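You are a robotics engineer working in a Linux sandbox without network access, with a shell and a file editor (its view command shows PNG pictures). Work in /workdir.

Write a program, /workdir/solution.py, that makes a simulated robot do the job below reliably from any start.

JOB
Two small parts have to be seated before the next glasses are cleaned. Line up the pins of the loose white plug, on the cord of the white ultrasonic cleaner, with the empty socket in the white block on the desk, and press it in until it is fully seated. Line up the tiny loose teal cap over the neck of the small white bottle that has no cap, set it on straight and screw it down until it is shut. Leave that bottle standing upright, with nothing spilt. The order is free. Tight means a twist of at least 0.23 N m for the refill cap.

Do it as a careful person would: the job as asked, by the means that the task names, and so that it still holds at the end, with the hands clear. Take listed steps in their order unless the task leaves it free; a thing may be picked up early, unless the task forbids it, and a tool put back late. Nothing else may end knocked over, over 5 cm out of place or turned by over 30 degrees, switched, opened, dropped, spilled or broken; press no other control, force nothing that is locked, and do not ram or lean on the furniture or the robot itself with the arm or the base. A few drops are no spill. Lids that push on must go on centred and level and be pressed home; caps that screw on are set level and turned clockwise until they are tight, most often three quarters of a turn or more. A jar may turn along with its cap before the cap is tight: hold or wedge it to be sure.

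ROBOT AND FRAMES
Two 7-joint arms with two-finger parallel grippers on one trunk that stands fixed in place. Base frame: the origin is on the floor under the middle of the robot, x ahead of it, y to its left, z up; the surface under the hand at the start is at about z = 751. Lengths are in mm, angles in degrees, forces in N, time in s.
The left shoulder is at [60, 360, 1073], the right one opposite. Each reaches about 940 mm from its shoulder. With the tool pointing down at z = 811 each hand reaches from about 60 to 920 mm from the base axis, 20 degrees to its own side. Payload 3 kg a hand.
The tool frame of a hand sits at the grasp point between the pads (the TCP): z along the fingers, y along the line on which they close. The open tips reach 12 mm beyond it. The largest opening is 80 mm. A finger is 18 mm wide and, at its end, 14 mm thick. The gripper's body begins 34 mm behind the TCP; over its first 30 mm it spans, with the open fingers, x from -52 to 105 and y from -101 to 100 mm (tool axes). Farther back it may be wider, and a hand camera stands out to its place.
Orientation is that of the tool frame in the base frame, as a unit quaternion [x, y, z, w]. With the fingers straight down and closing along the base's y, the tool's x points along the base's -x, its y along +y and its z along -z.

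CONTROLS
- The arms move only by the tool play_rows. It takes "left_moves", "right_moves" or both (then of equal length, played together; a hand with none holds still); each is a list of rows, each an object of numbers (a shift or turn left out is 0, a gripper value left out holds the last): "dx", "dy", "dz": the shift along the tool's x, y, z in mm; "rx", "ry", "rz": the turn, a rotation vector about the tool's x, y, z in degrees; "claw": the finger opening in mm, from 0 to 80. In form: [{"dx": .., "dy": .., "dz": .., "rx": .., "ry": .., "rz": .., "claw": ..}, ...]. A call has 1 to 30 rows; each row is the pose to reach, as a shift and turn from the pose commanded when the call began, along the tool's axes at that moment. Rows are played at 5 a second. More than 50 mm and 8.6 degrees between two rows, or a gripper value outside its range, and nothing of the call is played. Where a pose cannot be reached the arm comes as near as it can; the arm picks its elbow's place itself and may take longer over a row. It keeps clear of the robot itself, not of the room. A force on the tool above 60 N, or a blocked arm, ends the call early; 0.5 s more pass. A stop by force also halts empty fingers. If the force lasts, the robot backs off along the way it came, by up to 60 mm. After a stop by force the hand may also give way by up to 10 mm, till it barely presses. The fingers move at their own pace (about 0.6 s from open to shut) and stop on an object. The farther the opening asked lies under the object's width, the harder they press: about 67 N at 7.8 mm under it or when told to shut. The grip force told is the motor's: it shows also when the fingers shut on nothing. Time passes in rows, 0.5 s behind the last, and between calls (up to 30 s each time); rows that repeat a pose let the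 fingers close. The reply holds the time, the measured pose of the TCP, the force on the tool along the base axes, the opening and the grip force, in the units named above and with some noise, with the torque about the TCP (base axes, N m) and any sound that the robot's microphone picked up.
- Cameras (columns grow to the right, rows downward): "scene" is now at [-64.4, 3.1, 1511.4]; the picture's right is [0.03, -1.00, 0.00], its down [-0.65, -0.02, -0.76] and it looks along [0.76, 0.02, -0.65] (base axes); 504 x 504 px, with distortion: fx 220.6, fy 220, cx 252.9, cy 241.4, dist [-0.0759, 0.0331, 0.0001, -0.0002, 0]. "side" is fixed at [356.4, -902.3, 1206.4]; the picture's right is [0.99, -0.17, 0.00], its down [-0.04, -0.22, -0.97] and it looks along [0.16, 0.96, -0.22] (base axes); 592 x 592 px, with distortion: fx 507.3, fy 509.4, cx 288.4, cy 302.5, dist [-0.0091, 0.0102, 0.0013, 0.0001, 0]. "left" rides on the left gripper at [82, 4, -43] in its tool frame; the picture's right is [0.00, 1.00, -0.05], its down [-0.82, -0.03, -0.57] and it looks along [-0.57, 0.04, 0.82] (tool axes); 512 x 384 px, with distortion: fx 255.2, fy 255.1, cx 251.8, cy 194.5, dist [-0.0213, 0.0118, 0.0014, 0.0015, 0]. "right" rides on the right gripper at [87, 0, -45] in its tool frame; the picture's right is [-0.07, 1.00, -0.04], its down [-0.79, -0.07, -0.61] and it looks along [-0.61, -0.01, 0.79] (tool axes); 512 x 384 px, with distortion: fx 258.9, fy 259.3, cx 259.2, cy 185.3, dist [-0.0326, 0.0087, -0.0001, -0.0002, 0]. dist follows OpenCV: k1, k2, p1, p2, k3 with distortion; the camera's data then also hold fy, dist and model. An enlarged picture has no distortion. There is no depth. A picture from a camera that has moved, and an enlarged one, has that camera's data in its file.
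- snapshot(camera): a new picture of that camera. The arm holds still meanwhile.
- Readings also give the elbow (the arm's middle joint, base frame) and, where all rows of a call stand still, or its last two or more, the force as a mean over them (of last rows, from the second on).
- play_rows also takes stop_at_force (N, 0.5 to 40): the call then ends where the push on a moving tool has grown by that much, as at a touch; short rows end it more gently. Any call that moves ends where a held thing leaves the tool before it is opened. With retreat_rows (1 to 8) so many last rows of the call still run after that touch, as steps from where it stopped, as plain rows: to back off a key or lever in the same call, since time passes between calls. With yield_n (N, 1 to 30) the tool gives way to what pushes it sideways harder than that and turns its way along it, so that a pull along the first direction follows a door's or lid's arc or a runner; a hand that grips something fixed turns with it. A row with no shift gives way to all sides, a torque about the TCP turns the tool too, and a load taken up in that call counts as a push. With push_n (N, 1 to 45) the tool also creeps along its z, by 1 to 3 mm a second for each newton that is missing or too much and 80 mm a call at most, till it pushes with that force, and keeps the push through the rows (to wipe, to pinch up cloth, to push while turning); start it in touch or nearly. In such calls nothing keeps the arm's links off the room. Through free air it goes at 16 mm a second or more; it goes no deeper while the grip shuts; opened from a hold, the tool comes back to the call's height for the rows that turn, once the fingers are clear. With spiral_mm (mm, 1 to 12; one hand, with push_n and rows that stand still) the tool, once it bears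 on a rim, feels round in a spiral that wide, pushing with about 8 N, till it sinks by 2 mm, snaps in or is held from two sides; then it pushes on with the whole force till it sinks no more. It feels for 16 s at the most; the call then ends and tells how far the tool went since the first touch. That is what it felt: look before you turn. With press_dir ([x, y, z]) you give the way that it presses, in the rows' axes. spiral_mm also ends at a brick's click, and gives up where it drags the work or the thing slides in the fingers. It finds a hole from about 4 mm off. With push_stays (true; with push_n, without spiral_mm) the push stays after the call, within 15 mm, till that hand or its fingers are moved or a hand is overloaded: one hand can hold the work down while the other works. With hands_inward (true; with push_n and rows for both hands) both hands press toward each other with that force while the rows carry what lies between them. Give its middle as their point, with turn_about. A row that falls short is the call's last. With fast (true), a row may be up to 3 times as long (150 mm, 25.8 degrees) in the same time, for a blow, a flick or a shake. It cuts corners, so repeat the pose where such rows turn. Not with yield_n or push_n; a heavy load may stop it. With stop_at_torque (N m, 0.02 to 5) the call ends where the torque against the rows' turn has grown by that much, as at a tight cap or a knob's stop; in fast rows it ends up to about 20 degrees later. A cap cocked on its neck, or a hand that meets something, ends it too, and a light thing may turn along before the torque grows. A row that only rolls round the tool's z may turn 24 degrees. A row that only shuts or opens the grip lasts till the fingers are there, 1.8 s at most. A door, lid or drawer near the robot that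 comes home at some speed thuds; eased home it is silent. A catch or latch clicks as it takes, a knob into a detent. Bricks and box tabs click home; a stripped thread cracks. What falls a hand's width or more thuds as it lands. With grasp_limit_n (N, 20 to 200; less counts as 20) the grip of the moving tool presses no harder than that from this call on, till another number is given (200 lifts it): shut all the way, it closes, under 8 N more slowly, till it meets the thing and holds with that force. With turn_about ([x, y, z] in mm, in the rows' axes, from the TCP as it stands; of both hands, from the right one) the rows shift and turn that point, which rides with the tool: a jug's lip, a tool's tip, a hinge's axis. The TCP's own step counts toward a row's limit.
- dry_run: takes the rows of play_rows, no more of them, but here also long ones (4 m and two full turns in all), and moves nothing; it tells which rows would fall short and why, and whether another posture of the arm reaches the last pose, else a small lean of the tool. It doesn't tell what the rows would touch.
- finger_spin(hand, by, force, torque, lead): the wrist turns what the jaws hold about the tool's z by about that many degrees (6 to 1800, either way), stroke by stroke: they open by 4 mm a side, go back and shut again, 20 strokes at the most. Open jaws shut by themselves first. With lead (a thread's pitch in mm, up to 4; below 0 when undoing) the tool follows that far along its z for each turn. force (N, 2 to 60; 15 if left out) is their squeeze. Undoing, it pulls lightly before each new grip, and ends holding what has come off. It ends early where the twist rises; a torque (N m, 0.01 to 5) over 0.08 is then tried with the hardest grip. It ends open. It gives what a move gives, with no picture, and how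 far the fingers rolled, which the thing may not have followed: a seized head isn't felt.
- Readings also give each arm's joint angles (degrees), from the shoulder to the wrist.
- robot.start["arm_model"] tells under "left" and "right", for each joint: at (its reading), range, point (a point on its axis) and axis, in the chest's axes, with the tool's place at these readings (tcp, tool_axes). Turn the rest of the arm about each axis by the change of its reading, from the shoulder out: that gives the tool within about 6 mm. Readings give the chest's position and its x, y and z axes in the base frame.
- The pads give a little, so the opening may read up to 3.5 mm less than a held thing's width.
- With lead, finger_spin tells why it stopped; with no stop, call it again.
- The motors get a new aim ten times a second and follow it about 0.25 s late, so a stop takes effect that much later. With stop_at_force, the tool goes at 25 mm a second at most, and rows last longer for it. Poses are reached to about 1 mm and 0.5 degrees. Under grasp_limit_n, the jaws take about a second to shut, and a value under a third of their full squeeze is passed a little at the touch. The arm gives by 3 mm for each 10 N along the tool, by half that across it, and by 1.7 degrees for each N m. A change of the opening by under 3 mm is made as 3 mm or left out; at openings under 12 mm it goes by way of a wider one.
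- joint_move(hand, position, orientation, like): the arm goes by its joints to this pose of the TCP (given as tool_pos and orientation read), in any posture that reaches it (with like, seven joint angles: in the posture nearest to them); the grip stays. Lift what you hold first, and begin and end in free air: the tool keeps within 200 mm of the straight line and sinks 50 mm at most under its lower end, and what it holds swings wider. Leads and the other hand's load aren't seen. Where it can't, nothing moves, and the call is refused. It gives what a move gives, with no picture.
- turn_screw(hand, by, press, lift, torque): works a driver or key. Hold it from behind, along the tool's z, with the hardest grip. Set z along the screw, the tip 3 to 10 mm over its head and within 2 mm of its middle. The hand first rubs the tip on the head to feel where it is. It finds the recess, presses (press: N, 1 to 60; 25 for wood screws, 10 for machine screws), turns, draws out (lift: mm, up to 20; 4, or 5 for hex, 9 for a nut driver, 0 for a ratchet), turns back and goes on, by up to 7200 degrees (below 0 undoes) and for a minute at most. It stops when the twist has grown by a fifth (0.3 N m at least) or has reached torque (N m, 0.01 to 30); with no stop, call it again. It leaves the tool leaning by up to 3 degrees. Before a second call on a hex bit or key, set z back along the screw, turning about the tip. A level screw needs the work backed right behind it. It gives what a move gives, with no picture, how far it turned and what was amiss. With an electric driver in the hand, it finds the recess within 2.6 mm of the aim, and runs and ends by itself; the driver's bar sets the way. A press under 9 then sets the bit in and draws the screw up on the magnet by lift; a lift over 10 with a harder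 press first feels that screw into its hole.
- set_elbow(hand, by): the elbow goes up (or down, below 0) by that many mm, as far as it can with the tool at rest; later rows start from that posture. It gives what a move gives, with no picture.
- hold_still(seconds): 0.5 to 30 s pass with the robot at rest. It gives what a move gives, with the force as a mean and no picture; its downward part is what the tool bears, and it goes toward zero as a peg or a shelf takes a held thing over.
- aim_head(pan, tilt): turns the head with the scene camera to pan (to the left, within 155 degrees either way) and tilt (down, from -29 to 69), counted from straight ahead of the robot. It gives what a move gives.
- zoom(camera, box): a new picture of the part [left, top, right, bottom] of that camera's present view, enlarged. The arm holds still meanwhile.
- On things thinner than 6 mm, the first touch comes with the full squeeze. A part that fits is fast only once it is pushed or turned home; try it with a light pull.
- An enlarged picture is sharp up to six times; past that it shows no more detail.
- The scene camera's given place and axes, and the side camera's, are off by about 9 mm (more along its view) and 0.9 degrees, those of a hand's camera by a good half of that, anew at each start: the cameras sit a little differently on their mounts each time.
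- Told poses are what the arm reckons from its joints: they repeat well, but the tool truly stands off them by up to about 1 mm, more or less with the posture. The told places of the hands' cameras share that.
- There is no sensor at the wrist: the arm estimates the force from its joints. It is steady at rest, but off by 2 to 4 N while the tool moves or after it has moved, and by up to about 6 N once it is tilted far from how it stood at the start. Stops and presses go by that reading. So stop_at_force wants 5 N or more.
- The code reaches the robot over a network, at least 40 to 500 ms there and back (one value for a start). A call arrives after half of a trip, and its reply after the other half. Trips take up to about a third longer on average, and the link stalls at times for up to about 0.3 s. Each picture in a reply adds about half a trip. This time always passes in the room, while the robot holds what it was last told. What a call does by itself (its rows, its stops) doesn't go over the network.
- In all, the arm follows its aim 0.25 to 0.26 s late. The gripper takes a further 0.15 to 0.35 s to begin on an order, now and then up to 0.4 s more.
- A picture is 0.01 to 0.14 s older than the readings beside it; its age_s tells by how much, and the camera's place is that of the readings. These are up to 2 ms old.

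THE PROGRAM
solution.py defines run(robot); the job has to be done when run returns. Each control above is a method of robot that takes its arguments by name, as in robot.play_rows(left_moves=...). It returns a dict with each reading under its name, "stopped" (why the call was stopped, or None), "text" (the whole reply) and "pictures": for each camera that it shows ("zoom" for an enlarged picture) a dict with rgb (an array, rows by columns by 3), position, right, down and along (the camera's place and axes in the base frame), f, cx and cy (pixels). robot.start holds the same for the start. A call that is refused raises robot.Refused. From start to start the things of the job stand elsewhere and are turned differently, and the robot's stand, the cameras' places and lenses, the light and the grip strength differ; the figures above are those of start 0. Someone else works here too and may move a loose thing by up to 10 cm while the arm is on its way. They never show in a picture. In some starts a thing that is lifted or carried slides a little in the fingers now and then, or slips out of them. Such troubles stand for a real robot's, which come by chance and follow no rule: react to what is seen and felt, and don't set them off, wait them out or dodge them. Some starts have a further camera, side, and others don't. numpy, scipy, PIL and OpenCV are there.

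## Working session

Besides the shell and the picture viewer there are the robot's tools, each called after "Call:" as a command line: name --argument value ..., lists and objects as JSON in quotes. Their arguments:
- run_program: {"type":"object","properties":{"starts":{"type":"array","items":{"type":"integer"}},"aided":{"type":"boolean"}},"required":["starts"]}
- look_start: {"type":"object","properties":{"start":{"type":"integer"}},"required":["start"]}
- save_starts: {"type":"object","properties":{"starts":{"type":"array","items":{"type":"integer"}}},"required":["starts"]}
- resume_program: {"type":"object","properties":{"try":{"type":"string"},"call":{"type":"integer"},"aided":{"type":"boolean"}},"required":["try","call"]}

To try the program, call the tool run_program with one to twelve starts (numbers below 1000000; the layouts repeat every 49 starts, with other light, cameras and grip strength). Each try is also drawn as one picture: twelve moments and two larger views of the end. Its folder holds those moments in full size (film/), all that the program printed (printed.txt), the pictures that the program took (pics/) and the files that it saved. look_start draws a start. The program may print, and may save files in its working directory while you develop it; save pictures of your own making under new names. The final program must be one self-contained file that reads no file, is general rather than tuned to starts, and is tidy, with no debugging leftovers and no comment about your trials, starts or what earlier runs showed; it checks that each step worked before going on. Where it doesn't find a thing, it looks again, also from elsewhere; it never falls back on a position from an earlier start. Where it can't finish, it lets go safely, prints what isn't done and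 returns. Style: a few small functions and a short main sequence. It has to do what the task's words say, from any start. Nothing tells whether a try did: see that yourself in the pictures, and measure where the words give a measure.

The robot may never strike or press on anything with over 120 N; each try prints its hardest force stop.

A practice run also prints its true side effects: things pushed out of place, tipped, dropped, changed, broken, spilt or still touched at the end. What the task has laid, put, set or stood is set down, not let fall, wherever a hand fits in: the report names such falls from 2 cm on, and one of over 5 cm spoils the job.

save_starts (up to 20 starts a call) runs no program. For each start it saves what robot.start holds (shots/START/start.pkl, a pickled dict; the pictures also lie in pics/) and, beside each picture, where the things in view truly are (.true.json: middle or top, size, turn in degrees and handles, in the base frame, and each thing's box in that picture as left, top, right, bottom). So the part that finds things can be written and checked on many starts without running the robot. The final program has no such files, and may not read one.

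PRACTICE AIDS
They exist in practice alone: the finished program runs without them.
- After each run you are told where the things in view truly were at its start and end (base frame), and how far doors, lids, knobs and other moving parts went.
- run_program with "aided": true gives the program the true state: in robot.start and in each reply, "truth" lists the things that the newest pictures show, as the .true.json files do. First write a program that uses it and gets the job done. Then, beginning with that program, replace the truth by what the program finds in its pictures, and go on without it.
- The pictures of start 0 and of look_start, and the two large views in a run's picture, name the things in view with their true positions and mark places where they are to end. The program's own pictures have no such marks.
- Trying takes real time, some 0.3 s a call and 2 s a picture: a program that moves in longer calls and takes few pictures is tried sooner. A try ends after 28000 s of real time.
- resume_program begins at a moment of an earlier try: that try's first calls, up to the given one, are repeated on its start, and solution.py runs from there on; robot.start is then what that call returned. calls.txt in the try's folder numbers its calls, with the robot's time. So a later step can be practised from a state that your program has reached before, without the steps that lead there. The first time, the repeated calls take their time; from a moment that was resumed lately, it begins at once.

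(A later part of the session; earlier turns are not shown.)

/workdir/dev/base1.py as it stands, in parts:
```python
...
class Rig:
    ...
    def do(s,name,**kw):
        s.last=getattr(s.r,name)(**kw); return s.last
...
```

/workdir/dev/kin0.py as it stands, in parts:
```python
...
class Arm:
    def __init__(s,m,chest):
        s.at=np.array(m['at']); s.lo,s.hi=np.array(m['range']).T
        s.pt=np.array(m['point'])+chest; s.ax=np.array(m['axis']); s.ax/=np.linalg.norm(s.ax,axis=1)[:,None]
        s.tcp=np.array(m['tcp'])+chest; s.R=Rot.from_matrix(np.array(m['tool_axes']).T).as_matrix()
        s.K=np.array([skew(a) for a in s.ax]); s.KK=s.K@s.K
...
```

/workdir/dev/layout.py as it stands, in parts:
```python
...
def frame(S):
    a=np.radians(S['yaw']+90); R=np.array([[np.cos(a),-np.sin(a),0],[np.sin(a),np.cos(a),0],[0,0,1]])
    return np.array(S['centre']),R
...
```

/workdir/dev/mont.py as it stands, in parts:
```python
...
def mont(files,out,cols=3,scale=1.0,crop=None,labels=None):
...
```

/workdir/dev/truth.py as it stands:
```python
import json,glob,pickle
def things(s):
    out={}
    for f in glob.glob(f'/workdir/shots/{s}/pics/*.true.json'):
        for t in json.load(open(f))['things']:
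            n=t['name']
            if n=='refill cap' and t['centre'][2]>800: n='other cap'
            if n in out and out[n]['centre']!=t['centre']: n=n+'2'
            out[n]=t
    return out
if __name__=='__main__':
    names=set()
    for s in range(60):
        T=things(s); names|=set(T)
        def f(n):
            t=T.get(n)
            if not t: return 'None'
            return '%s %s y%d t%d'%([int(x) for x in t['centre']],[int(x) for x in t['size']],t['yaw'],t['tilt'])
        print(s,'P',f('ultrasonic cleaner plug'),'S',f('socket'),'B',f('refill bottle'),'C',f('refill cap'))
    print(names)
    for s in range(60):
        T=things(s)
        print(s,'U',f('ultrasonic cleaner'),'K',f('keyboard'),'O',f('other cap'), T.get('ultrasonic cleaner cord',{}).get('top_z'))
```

View /tmp/a.png

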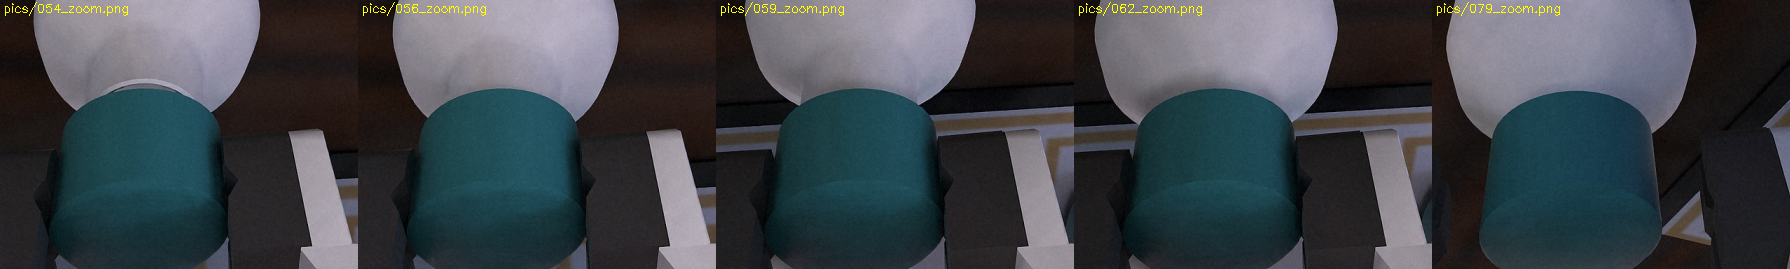

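```bash
cd /workdir && cat > dev/ov.py <<'E'
import sys,json,cv2,numpy as np,itertools
sys.path.insert(0,'dev')
from truth import *; from layout import frame; from mont import mont
BOX={'shelf':((-75,235),(95,1000),(255,276)),'beam':((-75,235),(70,95),(236,276)),'block':((8,70),(-52,52),(0,128)),
'cleaner':((-250,-124),(292,498),(0,98)),'leg':((50,200),(70,95),(0,30)),'lamp':((-80,70),(-230,-80),(300,456)),'mat':((-295,240),(50,1200),(0,2)),'desk':((-560,250),(-330,1400),(-1,0)),
'glasses':((-60,95),(225,378),(0,46)),'pc':((130,260),(400,600),(0,170))}
def cam(f):
    c=json.load(open(f[:-4]+'.json')); return c
def pr(c,P):
    R=np.array([c['right'],c['down'],c['along']]); d=(P-c['position'])@R.T
    x=d[:,:2]/np.maximum(d[:,2:],1); r2=(x**2).sum(1,keepdims=True); k=c.get('dist',[0,0])
    x=x*(1+k[0]*r2+k[1]*r2**2)
    return x*[c['f'],c.get('fy',c['f'])]+[c['cx'],c['cy']],(d[:,2]>20)&(r2[:,0]<3)
def draw(s,f,sc=1.5):
    o,R=frame(things(s)['socket']); o=o+R@[-11,0,-80]
    im=cv2.imread(f); im=cv2.resize((255*(im/255.)**.6).astype(np.uint8),None,fx=sc,fy=sc); c=cam(f)
    for n,b in BOX.items():
        V=np.array(list(itertools.product(*b)),float)
        for i,j in itertools.combinations(range(8),2):
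            if bin(i^j).count('1')==1:
                u,ok=pr(c,np.linspace(V[i],V[j],30)@R.T+o)
                cv2.polylines(im,[(u[ok]*sc).astype(np.int32)],False,(0,255,0),1)
    return im
if __name__=='__main__':
    mont([draw(0,'runs/008_start0/pics/%s.png'%n,1.2) for n in('025_right','028_right','030_right','003_side')]+[draw(0,'runs/006_start0/pics/008_zoom.png',1.2),draw(2,'shots/2/pics/000_side.png',1.2)],'/tmp/a.png',3)
E
python3 dev/ov.py
```

```text
(no output)
```

View /tmp/a.png

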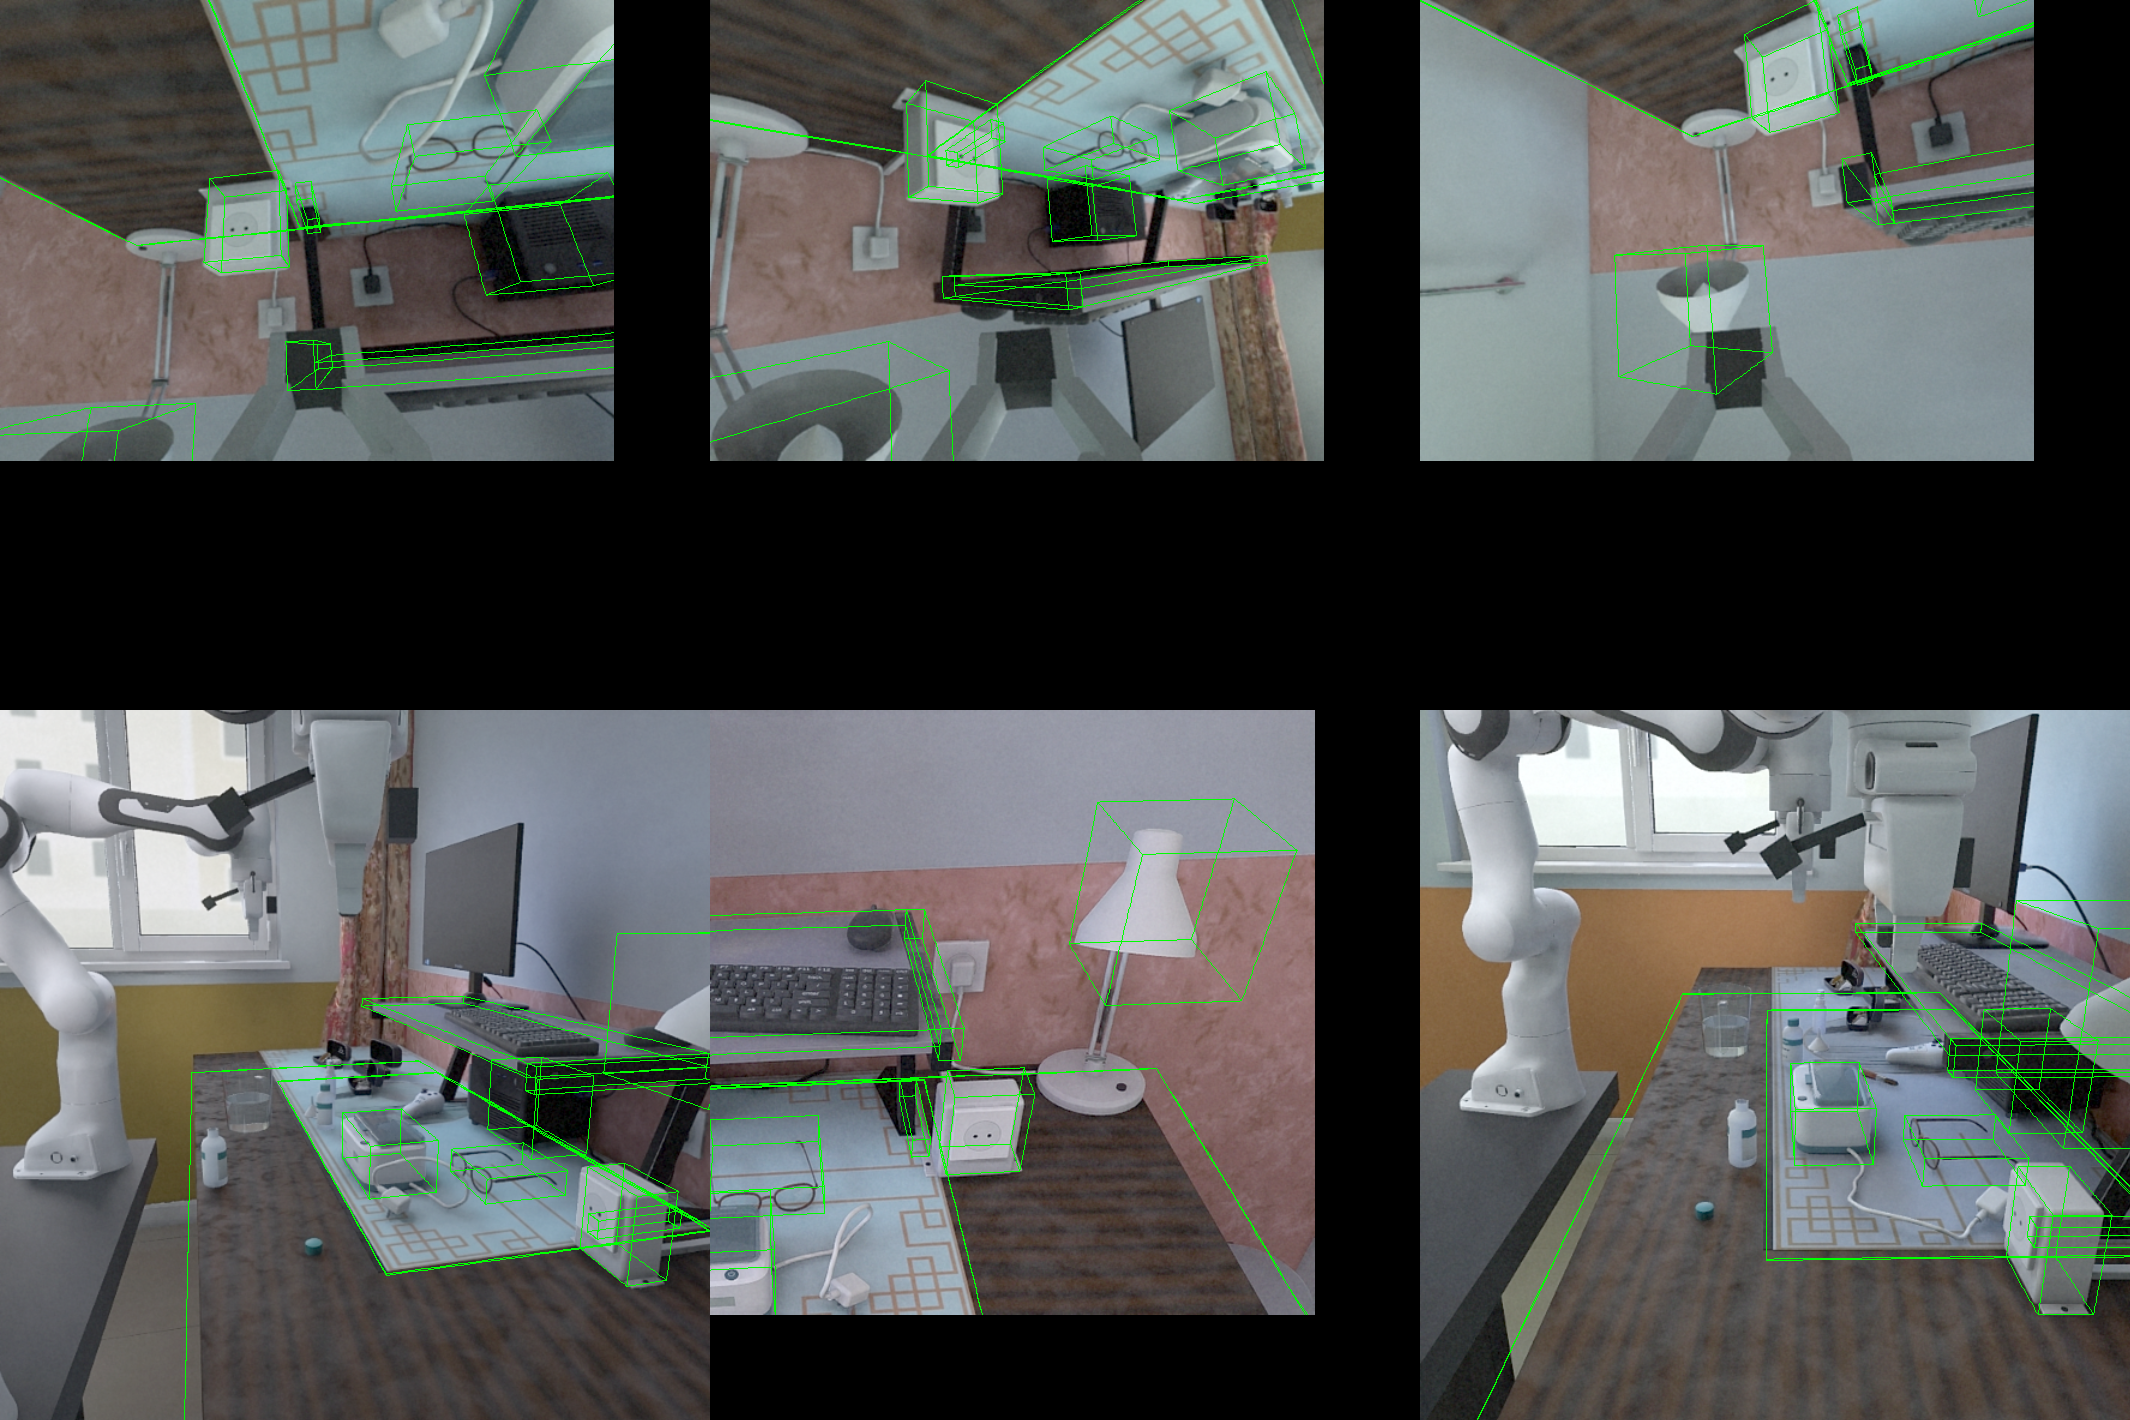

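```bash
cd /workdir && mkdir -p src && cat > src/a_head.py <<'E'
"""Screw the cap on the refill bottle and plug in the ultrasonic cleaner.

Lengths are in mm and angles in degrees; a pose is a 4 x 4 matrix in the base frame.
"""
import itertools

import cv2
import numpy as np
from scipy.ndimage import map_coordinates
from scipy.spatial.transform import Rotation

UP = np.array([0.0, 0.0, 1.0])
RNG = np.random.default_rng(0)


class Failed(Exception):
    """A step could not be done."""


# ---------------------------------------------------------------- geometry

def unit(v):
    return v / np.maximum(np.linalg.norm(v, axis=-1, keepdims=True), 1e-9)


def length(v):
    return np.linalg.norm(v, axis=-1)


def pose(place=(0, 0, 0), turn=(0, 0, 0)):
    """Pose (or a stack of poses) from a place and a rotation vector."""
    place, turn = np.broadcast_arrays(np.asarray(place, float), np.asarray(turn, float))
    T = np.tile(np.eye(4), place.shape[:-1] + (1, 1))
    T[..., :3, :3] = Rotation.from_rotvec(np.radians(turn)).as_matrix()
    T[..., :3, 3] = place
    return T


def turn_of(T):
    return np.degrees(Rotation.from_matrix(T[..., :3, :3]).as_rotvec())


def inverse(T):
    return np.linalg.inv(T)


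def apply(T, points):
    points = np.asarray(points, float)
    if points.ndim == 1:
        return T[..., :3, :3] @ points + T[..., :3, 3]
    return points @ np.swapaxes(T[..., :3, :3], -1, -2) + T[..., None, :3, 3]


def shifted(T, by):
    return pose(by) @ T


def tool_pose(place, heading, lean=0.0):
    """Fingers down with the camera towards heading, then the fingers swung that way by lean."""
    return pose(place, (0, 0, heading)) @ pose(turn=(0, -lean, 0)) @ pose(turn=(180, 0, 0))


def between(A, B, shares):
    """Poses on the straight way from A to B."""
    step = inverse(A) @ B
    return [A @ pose(step[..., :3, 3] * s, turn_of(step) * s) for s in shares]


E
cat > src/b_arm.py <<'E'
# ---------------------------------------------------------------- arm model and planning

class Kinematics:
    """One arm as a chain of joints, wrapped in spheres. Works on stacks of postures."""

    def __init__(self, model, chest, camera):
        self.zero = np.array(model["at"])
        self.low, self.high = np.array(model["range"]).T
        self.points = np.array(model["point"]) + chest
        self.axes = unit(np.array(model["axis"]))
        self.cross = np.cross(np.eye(3), self.axes[:, None])
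        self.tool = pose(np.array(model["tcp"]) + chest, turn_of(np.array(model["tool_axes"]).T))
        shoulder, elbow, wrist = self.points[[1, 3, 4]]
        back = self.axes[4] * np.sign(self.axes[4] @ (elbow - wrist))
        self.links = [(2, (shoulder + elbow) / 2, 90), (2, elbow, 95)] + [
            (4, wrist + b * back + s * self.axes[5], r) for b, s, r in
            ((0, 0, 58), (0, 65, 62), (70, 88, 42), (130, 80, 42), (190, 40, 62), (250, 0, 65), (320, 0, 68))]
        self.hand = np.array(
            [(0, y, -53, 21) for y in np.linspace(-82, 82, 9)] + [(0, y, -80, 30) for y in np.linspace(-75, 75, 7)]
            + [(-38, y, z, 18) for y in (-12, 12) for z in (-54, -72)]
            + [(*apply(camera, (0, 0, -15)), 22), (60, 0, -78, 16)]
            + [(0, 0, -128, 50), (0, -62, -122, 32), (0, 0, -190, 56), (0, 0, -245, 56)])

    def chain(self, Q):
        """The motion of each link away from the model's posture."""
        a = np.radians(Q - self.zero)[..., None, None]
        R = np.eye(3) + np.sin(a) * self.cross + (1 - np.cos(a)) * (self.cross @ self.cross)
        T = np.tile(np.eye(4), Q.shape + (1, 1))
        T[..., :3, :3] = R
        T[..., :3, 3] = self.points - np.einsum("bjkl,jl->bjk", R, self.points)
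        for j in range(1, 7):
            T[:, j] = T[:, j - 1] @ T[:, j]
        return T

    def solve(self, Q, goals, steps=40):
        """Postures near Q that reach the goals, and which of them do."""
        for _ in range(steps):
            T = self.chain(Q)
            tool = T[:, 6] @ self.tool
            miss = np.c_[(goals[..., :3, 3] - tool[:, :3, 3]) / 300,
                         np.radians(turn_of(goals[..., :3, :3] @ tool[:, :3, :3].swapaxes(1, 2)))]
            axes = np.einsum("bjkl,jl->bjk", T[..., :3, :3], self.axes)
            points = np.einsum("bjkl,jl->bjk", T[..., :3, :3], self.points) + T[..., :3, 3]
            J = np.concatenate([np.cross(axes, tool[:, None, :3, 3] - points) / 300, axes], 2)
            step = np.degrees(J @ np.linalg.solve(J.swapaxes(1, 2) @ J + 1e-3 * np.eye(6), miss[..., None]))[..., 0]
            Q = np.clip(Q + step / np.maximum(1, length(step) / 40)[:, None], self.low + 2, self.high - 2)
        return Q, length(miss) < 2e-3

    def spheres(self, Q, claw, load=()):
        """Centres and radii; the fingers and the held load come first."""
        T = self.chain(Q)
        fingers = [(0, side * (claw / 2 + out), z, r) for out, z, r in ((7, 3, 10), (11, -12, 11), (16, -26, 13))
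                   for side in (-1, 1)]
        hand = np.array([*fingers, *load, *self.hand])
        centres = [apply(T[:, 6] @ self.tool, hand[:, :3])] + [apply(T[:, j], [c]) for j, c, _ in self.links]
        return np.concatenate(centres, 1), np.r_[hand[:, 3], [r for _, _, r in self.links]]

    def slack(self, Q):
        return np.minimum(Q - self.low, self.high - Q).min(-1)


E
cat src/a_head.py src/b_arm.py > /tmp/m.py; cat > /tmp/t.py <<'E'
import sys; sys.path[:0]=['/tmp','dev']
from m import *; from ov import cam,pr; from mont import mont
import pickle
st=pickle.load(open('shots/0/start.pkl','rb'))
def campose(c):
    T=np.eye(4); T[:3,:3]=np.array([c['right'],c['down'],c['along']]).T; T[:3,3]=c['position']; return T
K={h:Kinematics(st['arm_model'][h],np.array([0,0,1073.]),inverse(pose(st[h+'_tool_pos'],(0,180,0)))@campose(st['pictures'][h])) for h in('left','right')}
log=pickle.load(open('runs/008_start0/log.pkl','rb'))
ims=[]
for f,i in(('003',1),('006',2),('018',10),('021',12)):
    f='runs/008_start0/pics/%s_side.png'%f; im=cv2.resize(cv2.imread(f),None,fx=1.5,fy=1.5); c=cam(f)
    for h,q in(('right',log[i][3]),('left',log[0][3])):
        C,r=K[h].spheres(np.array([q]),80 if i<3 else 0); u,ok=pr(c,C[0]); d=(C[0]-c['position'])@c['along']
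        for a,b in zip(u,r*c['f']/d): cv2.circle(im,tuple((a*1.5).astype(int)),int(b*1.5),(0,255,0),1)
    ims.append(im[:720])
mont(ims,'/tmp/a.png',2)
E
python3 /tmp/t.py
```

```text
(no output)
```

View /tmp/a.png

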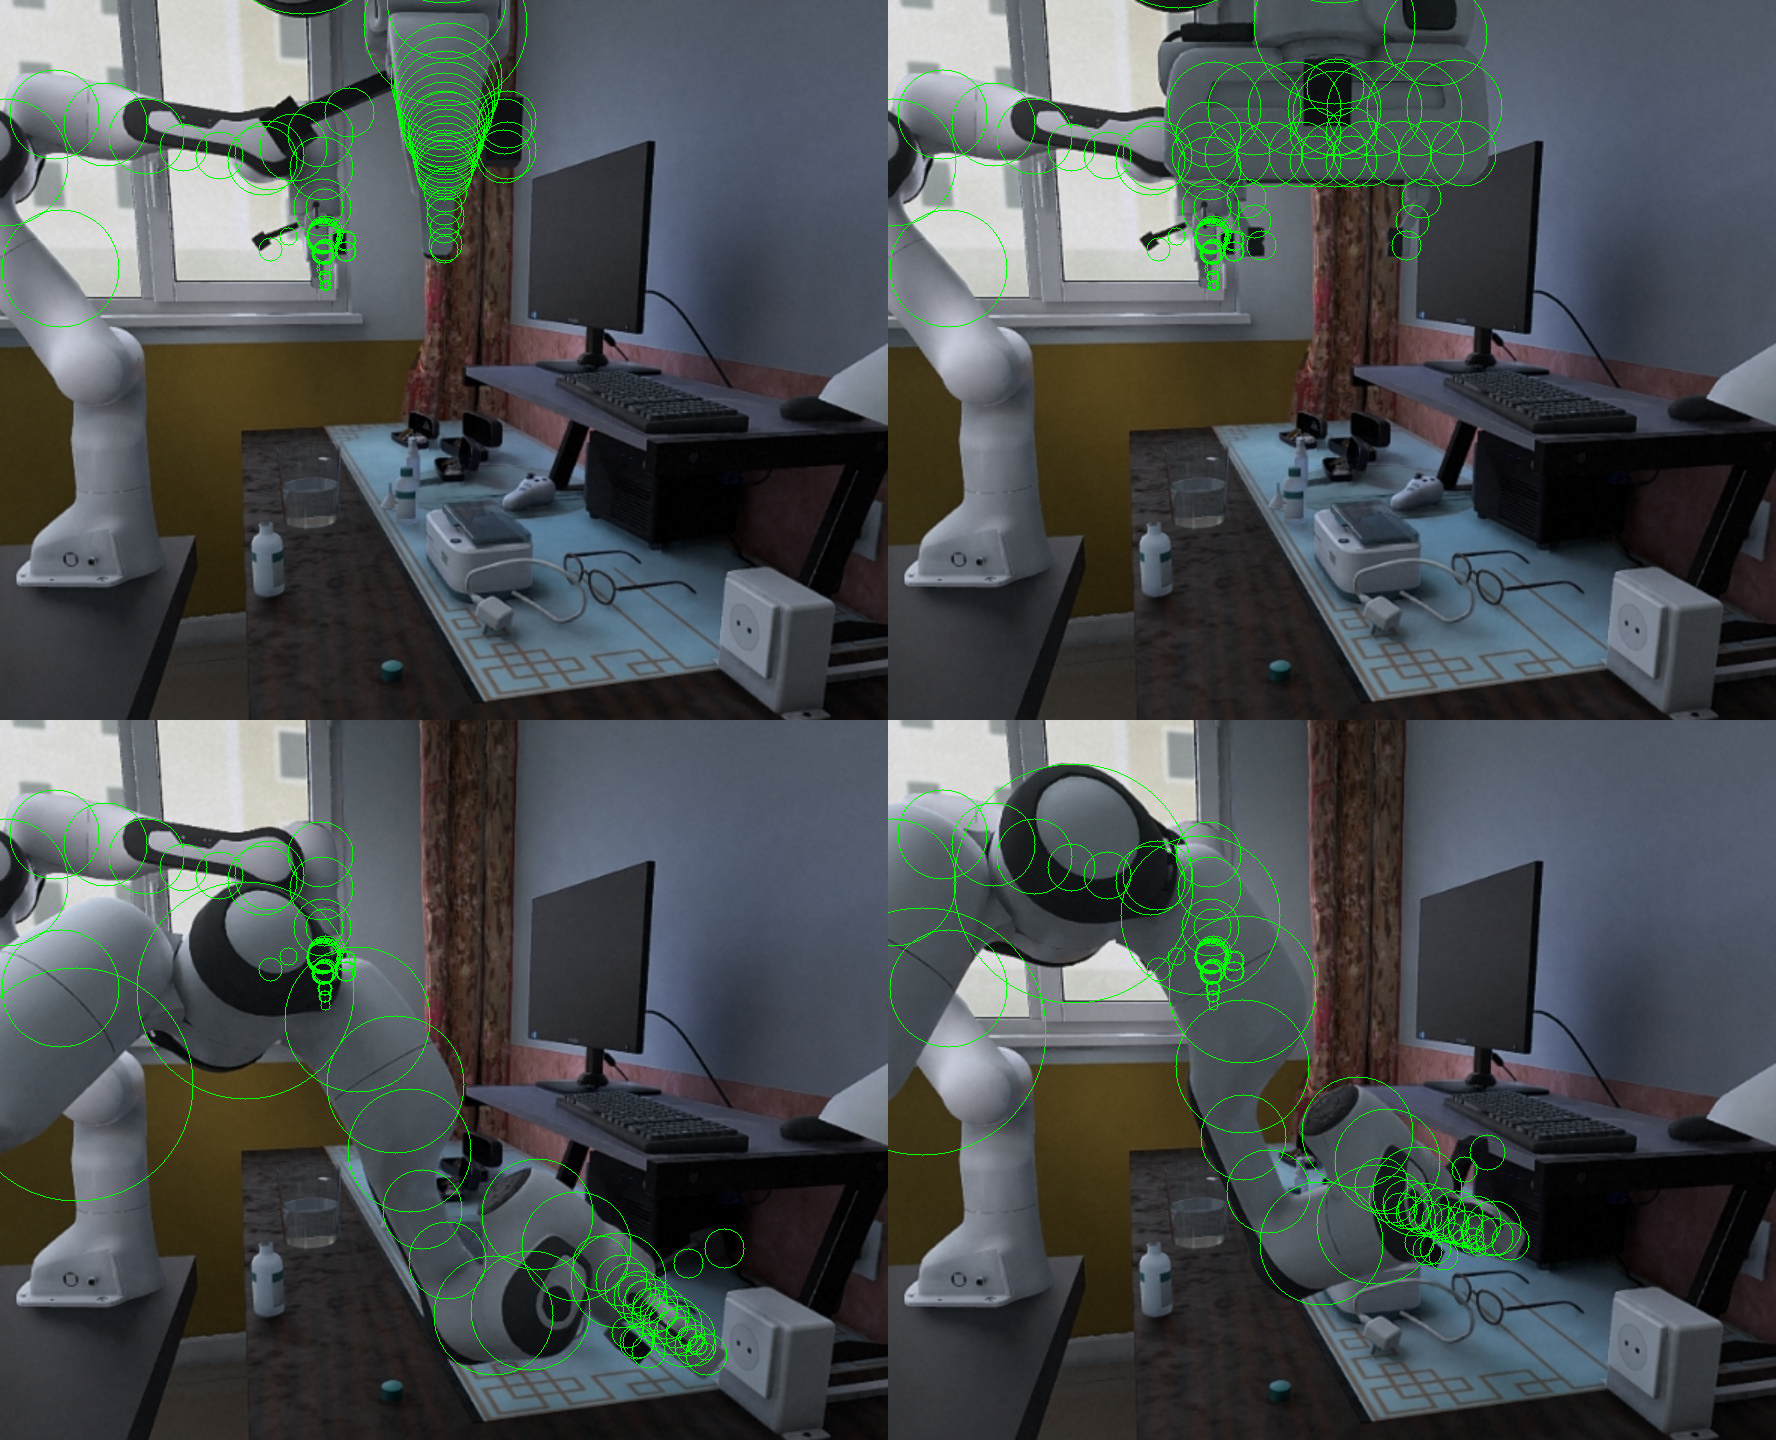

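```bash
cd /workdir && ls -la . dev src runs shots | head -120 && cat src/a_head.py src/b_arm.py
```

```text
.:
total 40
drwxr-xr-x  8 agent agent 4096 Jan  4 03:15 .
drwxr-xr-x 22 root  root  4096 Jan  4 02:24 ..
drwxr-xr-x  2 agent agent 4096 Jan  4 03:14 dev
drwxr-xr-x  2 agent agent 4096 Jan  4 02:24 pics
drwxr-xr-x 15 agent agent 4096 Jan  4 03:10 runs
drwxr-xr-x 62 agent agent 4096 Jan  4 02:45 shots
-rw-r--r--  1 agent agent 4166 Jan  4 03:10 solution.py
drwxr-xr-x  2 agent agent 4096 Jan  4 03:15 src
drwxr-xr-x  3 agent agent 4096 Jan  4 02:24 start0

dev:
total 36
drwxr-xr-x 2 agent agent 4096 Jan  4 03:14 .
drwxr-xr-x 8 agent agent 4096 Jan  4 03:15 ..
-rw-r--r-- 1 agent agent 1298 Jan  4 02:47 base0.py
-rw-r--r-- 1 agent agent 2552 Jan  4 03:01 base1.py
-rw-r--r-- 1 agent agent 1889 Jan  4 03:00 kin0.py
-rw-r--r-- 1 agent agent 1581 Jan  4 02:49 layout.py
-rw-r--r-- 1 agent agent  940 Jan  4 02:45 mont.py
-rw-r--r-- 1 agent agent 1618 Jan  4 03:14 ov.py
-rw-r--r-- 1 agent agent  950 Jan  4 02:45 truth.py

runs:
total 60
drwxr-xr-x 15 agent agent 4096 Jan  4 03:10 .
drwxr-xr-x  8 agent agent 4096 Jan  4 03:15 ..
drwxr-xr-x  3 agent agent 4096 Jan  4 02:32 002_start1
drwxr-xr-x  4 agent agent 4096 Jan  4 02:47 005_start0
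drwxr-xr-x  4 agent agent 4096 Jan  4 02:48 006_start0
drwxr-xr-x  4 agent agent 4096 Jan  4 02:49 006_start1
drwxr-xr-x  4 agent agent 4096 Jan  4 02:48 006_start10
drwxr-xr-x  4 agent agent 4096 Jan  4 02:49 006_start2
drwxr-xr-x  4 agent agent 4096 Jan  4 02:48 006_start33
drwxr-xr-x  4 agent agent 4096 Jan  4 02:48 006_start36
drwxr-xr-x  4 agent agent 4096 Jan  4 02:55 007_start0
drwxr-xr-x  4 agent agent 4096 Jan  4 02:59 008_start0
drwxr-xr-x  4 agent agent 4096 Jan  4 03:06 009_start17
drwxr-xr-x  4 agent agent 4096 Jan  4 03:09 010_start17
drwxr-xr-x  4 agent agent 4096 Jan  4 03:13 011_start17

shots:
total 248
drwxr-xr-x 62 agent agent 4096 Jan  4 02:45 .
drwxr-xr-x  8 agent agent 4096 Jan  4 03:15 ..
drwxr-xr-x  3 agent agent 4096 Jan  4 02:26 0
drwxr-xr-x  3 agent agent 4096 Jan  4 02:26 1
drwxr-xr-x  3 agent agent 4096 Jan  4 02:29 10
drwxr-xr-x  3 agent agent 4096 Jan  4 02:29 11
drwxr-xr-x  3 agent agent 4096 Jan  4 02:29 12
drwxr-xr-x  3 agent agent 4096 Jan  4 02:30 13
drwxr-xr-x  3 agent agent 4096 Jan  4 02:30 14
drwxr-xr-x  3 agent agent 4096 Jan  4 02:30 15
drwxr-xr-x  3 agent agent 4096 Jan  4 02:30 16
drwxr-xr-x  3 agent agent 4096 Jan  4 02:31 17
drwxr-xr-x  3 agent agent 4096 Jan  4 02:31 18
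drwxr-xr-x  3 agent agent 4096 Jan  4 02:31 19
drwxr-xr-x  3 agent agent 4096 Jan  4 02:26 2
drwxr-xr-x  3 agent agent 4096 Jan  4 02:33 20
drwxr-xr-x  3 agent agent 4096 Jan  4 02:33 21
drwxr-xr-x  3 agent agent 4096 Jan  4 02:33 22
drwxr-xr-x  3 agent agent 4096 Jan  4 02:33 23
drwxr-xr-x  3 agent agent 4096 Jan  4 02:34 24
drwxr-xr-x  3 agent agent 4096 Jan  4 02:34 25
drwxr-xr-x  3 agent agent 4096 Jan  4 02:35 26
drwxr-xr-x  3 agent agent 4096 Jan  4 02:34 27
drwxr-xr-x  3 agent agent 4096 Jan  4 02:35 28
drwxr-xr-x  3 agent agent 4096 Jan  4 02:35 29
drwxr-xr-x  3 agent agent 4096 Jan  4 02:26 3
drwxr-xr-x  3 agent agent 4096 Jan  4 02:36 30
drwxr-xr-x  3 agent agent 4096 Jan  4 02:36 31
drwxr-xr-x  3 agent agent 4096 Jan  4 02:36 32
drwxr-xr-x  3 agent agent 4096 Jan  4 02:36 33
drwxr-xr-x  3 agent agent 4096 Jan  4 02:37 34
drwxr-xr-x  3 agent agent 4096 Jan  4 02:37 35
drwxr-xr-x  3 agent agent 4096 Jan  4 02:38 36
drwxr-xr-x  3 agent agent 4096 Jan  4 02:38 37
drwxr-xr-x  3 agent agent 4096 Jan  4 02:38 38
drwxr-xr-x  3 agent agent 4096 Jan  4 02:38 39
drwxr-xr-x  3 agent agent 4096 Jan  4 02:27 4
drwxr-xr-x  3 agent agent 4096 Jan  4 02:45 40
drwxr-xr-x  3 agent agent 4096 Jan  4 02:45 41
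drwxr-xr-x  3 agent agent 4096 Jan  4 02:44 42
drwxr-xr-x  3 agent agent 4096 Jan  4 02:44 43
drwxr-xr-x  3 agent agent 4096 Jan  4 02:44 44
drwxr-xr-x  3 agent agent 4096 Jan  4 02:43 45
drwxr-xr-x  3 agent agent 4096 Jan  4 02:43 46
drwxr-xr-x  3 agent agent 4096 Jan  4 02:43 47
drwxr-xr-x  3 agent agent 4096 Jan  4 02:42 48
drwxr-xr-x  3 agent agent 4096 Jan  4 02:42 49
drwxr-xr-x  3 agent agent 4096 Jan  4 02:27 5
drwxr-xr-x  3 agent agent 4096 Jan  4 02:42 50
drwxr-xr-x  3 agent agent 4096 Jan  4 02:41 51
drwxr-xr-x  3 agent agent 4096 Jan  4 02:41 52
drwxr-xr-x  3 agent agent 4096 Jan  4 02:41 53
drwxr-xr-x  3 agent agent 4096 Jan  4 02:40 54
drwxr-xr-x  3 agent agent 4096 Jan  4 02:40 55
drwxr-xr-x  3 agent agent 4096 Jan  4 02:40 56
drwxr-xr-x  3 agent agent 4096 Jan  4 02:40 57
drwxr-xr-x  3 agent agent 4096 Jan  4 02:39 58
drwxr-xr-x  3 agent agent 4096 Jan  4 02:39 59
drwxr-xr-x  3 agent agent 4096 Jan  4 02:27 6
drwxr-xr-x  3 agent agent 4096 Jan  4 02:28 7
drwxr-xr-x  3 agent agent 4096 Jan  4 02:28 8
drwxr-xr-x  3 agent agent 4096 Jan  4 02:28 9

src:
total 16
drwxr-xr-x 2 agent agent 4096 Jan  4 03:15 .
drwxr-xr-x 8 agent agent 4096 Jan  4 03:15 ..
-rw-r--r-- 1 agent agent 1839 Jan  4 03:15 a_head.py
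-rw-r--r-- 1 agent agent 3404 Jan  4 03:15 b_arm.py
"""Screw the cap on the refill bottle and plug in the ultrasonic cleaner.

Lengths are in mm and angles in degrees; a pose is a 4 x 4 matrix in the base frame.
"""
import itertools

import cv2
import numpy as np
from scipy.ndimage import map_coordinates
from scipy.spatial.transform import Rotation

UP = np.array([0.0, 0.0, 1.0])
RNG = np.random.default_rng(0)


class Failed(Exception):
    """A step could not be done."""


# ---------------------------------------------------------------- geometry

def unit(v):
    return v / np.maximum(np.linalg.norm(v, axis=-1, keepdims=True), 1e-9)


def length(v):
    return np.linalg.norm(v, axis=-1)


def pose(place=(0, 0, 0), turn=(0, 0, 0)):
    """Pose (or a stack of poses) from a place and a rotation vector."""
    place, turn = np.broadcast_arrays(np.asarray(place, float), np.asarray(turn, float))
    T = np.tile(np.eye(4), place.shape[:-1] + (1, 1))
    T[..., :3, :3] = Rotation.from_rotvec(np.radians(turn)).as_matrix()
    T[..., :3, 3] = place
    return T


def turn_of(T):
    return np.degrees(Rotation.from_matrix(T[..., :3, :3]).as_rotvec())


def inverse(T):
    return np.linalg.inv(T)


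def apply(T, points):
    points = np.asarray(points, float)
    if points.ndim == 1:
        return T[..., :3, :3] @ points + T[..., :3, 3]
    return points @ np.swapaxes(T[..., :3, :3], -1, -2) + T[..., None, :3, 3]


def shifted(T, by):
    return pose(by) @ T


def tool_pose(place, heading, lean=0.0):
    """Fingers down with the camera towards heading, then the fingers swung that way by lean."""
    return pose(place, (0, 0, heading)) @ pose(turn=(0, -lean, 0)) @ pose(turn=(180, 0, 0))


def between(A, B, shares):
    """Poses on the straight way from A to B."""
    step = inverse(A) @ B
    return [A @ pose(step[..., :3, 3] * s, turn_of(step) * s) for s in shares]


# ---------------------------------------------------------------- arm model and planning

class Kinematics:
    """One arm as a chain of joints, wrapped in spheres. Works on stacks of postures."""

    def __init__(self, model, chest, camera):
        self.zero = np.array(model["at"])
        self.low, self.high = np.array(model["range"]).T
        self.points = np.array(model["point"]) + chest
        self.axes = unit(np.array(model["axis"]))
        self.cross = np.cross(np.eye(3), self.axes[:, None])
        self.tool = pose(np.array(model["tcp"]) + chest, turn_of(np.array(model["tool_axes"]).T))
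        shoulder, elbow, wrist = self.points[[1, 3, 4]]
        back = self.axes[4] * np.sign(self.axes[4] @ (elbow - wrist))
        self.links = [(2, (shoulder + elbow) / 2, 90), (2, elbow, 95)] + [
            (4, wrist + b * back + s * self.axes[5], r) for b, s, r in
            ((0, 0, 58), (0, 65, 62), (70, 88, 42), (130, 80, 42), (190, 40, 62), (250, 0, 65), (320, 0, 68))]
        self.hand = np.array(
            [(0, y, -53, 21) for y in np.linspace(-82, 82, 9)] + [(0, y, -80, 30) for y in np.linspace(-75, 75, 7)]
            + [(-38, y, z, 18) for y in (-12, 12) for z in (-54, -72)]
            + [(*apply(camera, (0, 0, -15)), 22), (60, 0, -78, 16)]
            + [(0, 0, -128, 50), (0, -62, -122, 32), (0, 0, -190, 56), (0, 0, -245, 56)])

    def chain(self, Q):
        """The motion of each link away from the model's posture."""
        a = np.radians(Q - self.zero)[..., None, None]
        R = np.eye(3) + np.sin(a) * self.cross + (1 - np.cos(a)) * (self.cross @ self.cross)
        T = np.tile(np.eye(4), Q.shape + (1, 1))
        T[..., :3, :3] = R
        T[..., :3, 3] = self.points - np.einsum("bjkl,jl->bjk", R, self.points)
        for j in range(1, 7):
            T[:, j] = T[:, j - 1] @ T[:, j]
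        return T

    def solve(self, Q, goals, steps=40):
        """Postures near Q that reach the goals, and which of them do."""
        for _ in range(steps):
            T = self.chain(Q)
            tool = T[:, 6] @ self.tool
            miss = np.c_[(goals[..., :3, 3] - tool[:, :3, 3]) / 300,
                         np.radians(turn_of(goals[..., :3, :3] @ tool[:, :3, :3].swapaxes(1, 2)))]
            axes = np.einsum("bjkl,jl->bjk", T[..., :3, :3], self.axes)
            points = np.einsum("bjkl,jl->bjk", T[..., :3, :3], self.points) + T[..., :3, 3]
            J = np.concatenate([np.cross(axes, tool[:, None, :3, 3] - points) / 300, axes], 2)
            step = np.degrees(J @ np.linalg.solve(J.swapaxes(1, 2) @ J + 1e-3 * np.eye(6), miss[..., None]))[..., 0]
            Q = np.clip(Q + step / np.maximum(1, length(step) / 40)[:, None], self.low + 2, self.high - 2)
        return Q, length(miss) < 2e-3

    def spheres(self, Q, claw, load=()):
        """Centres and radii; the fingers and the held load come first."""
        T = self.chain(Q)
        fingers = [(0, side * (claw / 2 + out), z, r) for out, z, r in ((7, 3, 10), (11, -12, 11), (16, -26, 13))
                   for side in (-1, 1)]
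        hand = np.array([*fingers, *load, *self.hand])
        centres = [apply(T[:, 6] @ self.tool, hand[:, :3])] + [apply(T[:, j], [c]) for j, c, _ in self.links]
        return np.concatenate(centres, 1), np.r_[hand[:, 3], [r for _, _, r in self.links]]

    def slack(self, Q):
        return np.minimum(Q - self.low, self.high - Q).min(-1)
```

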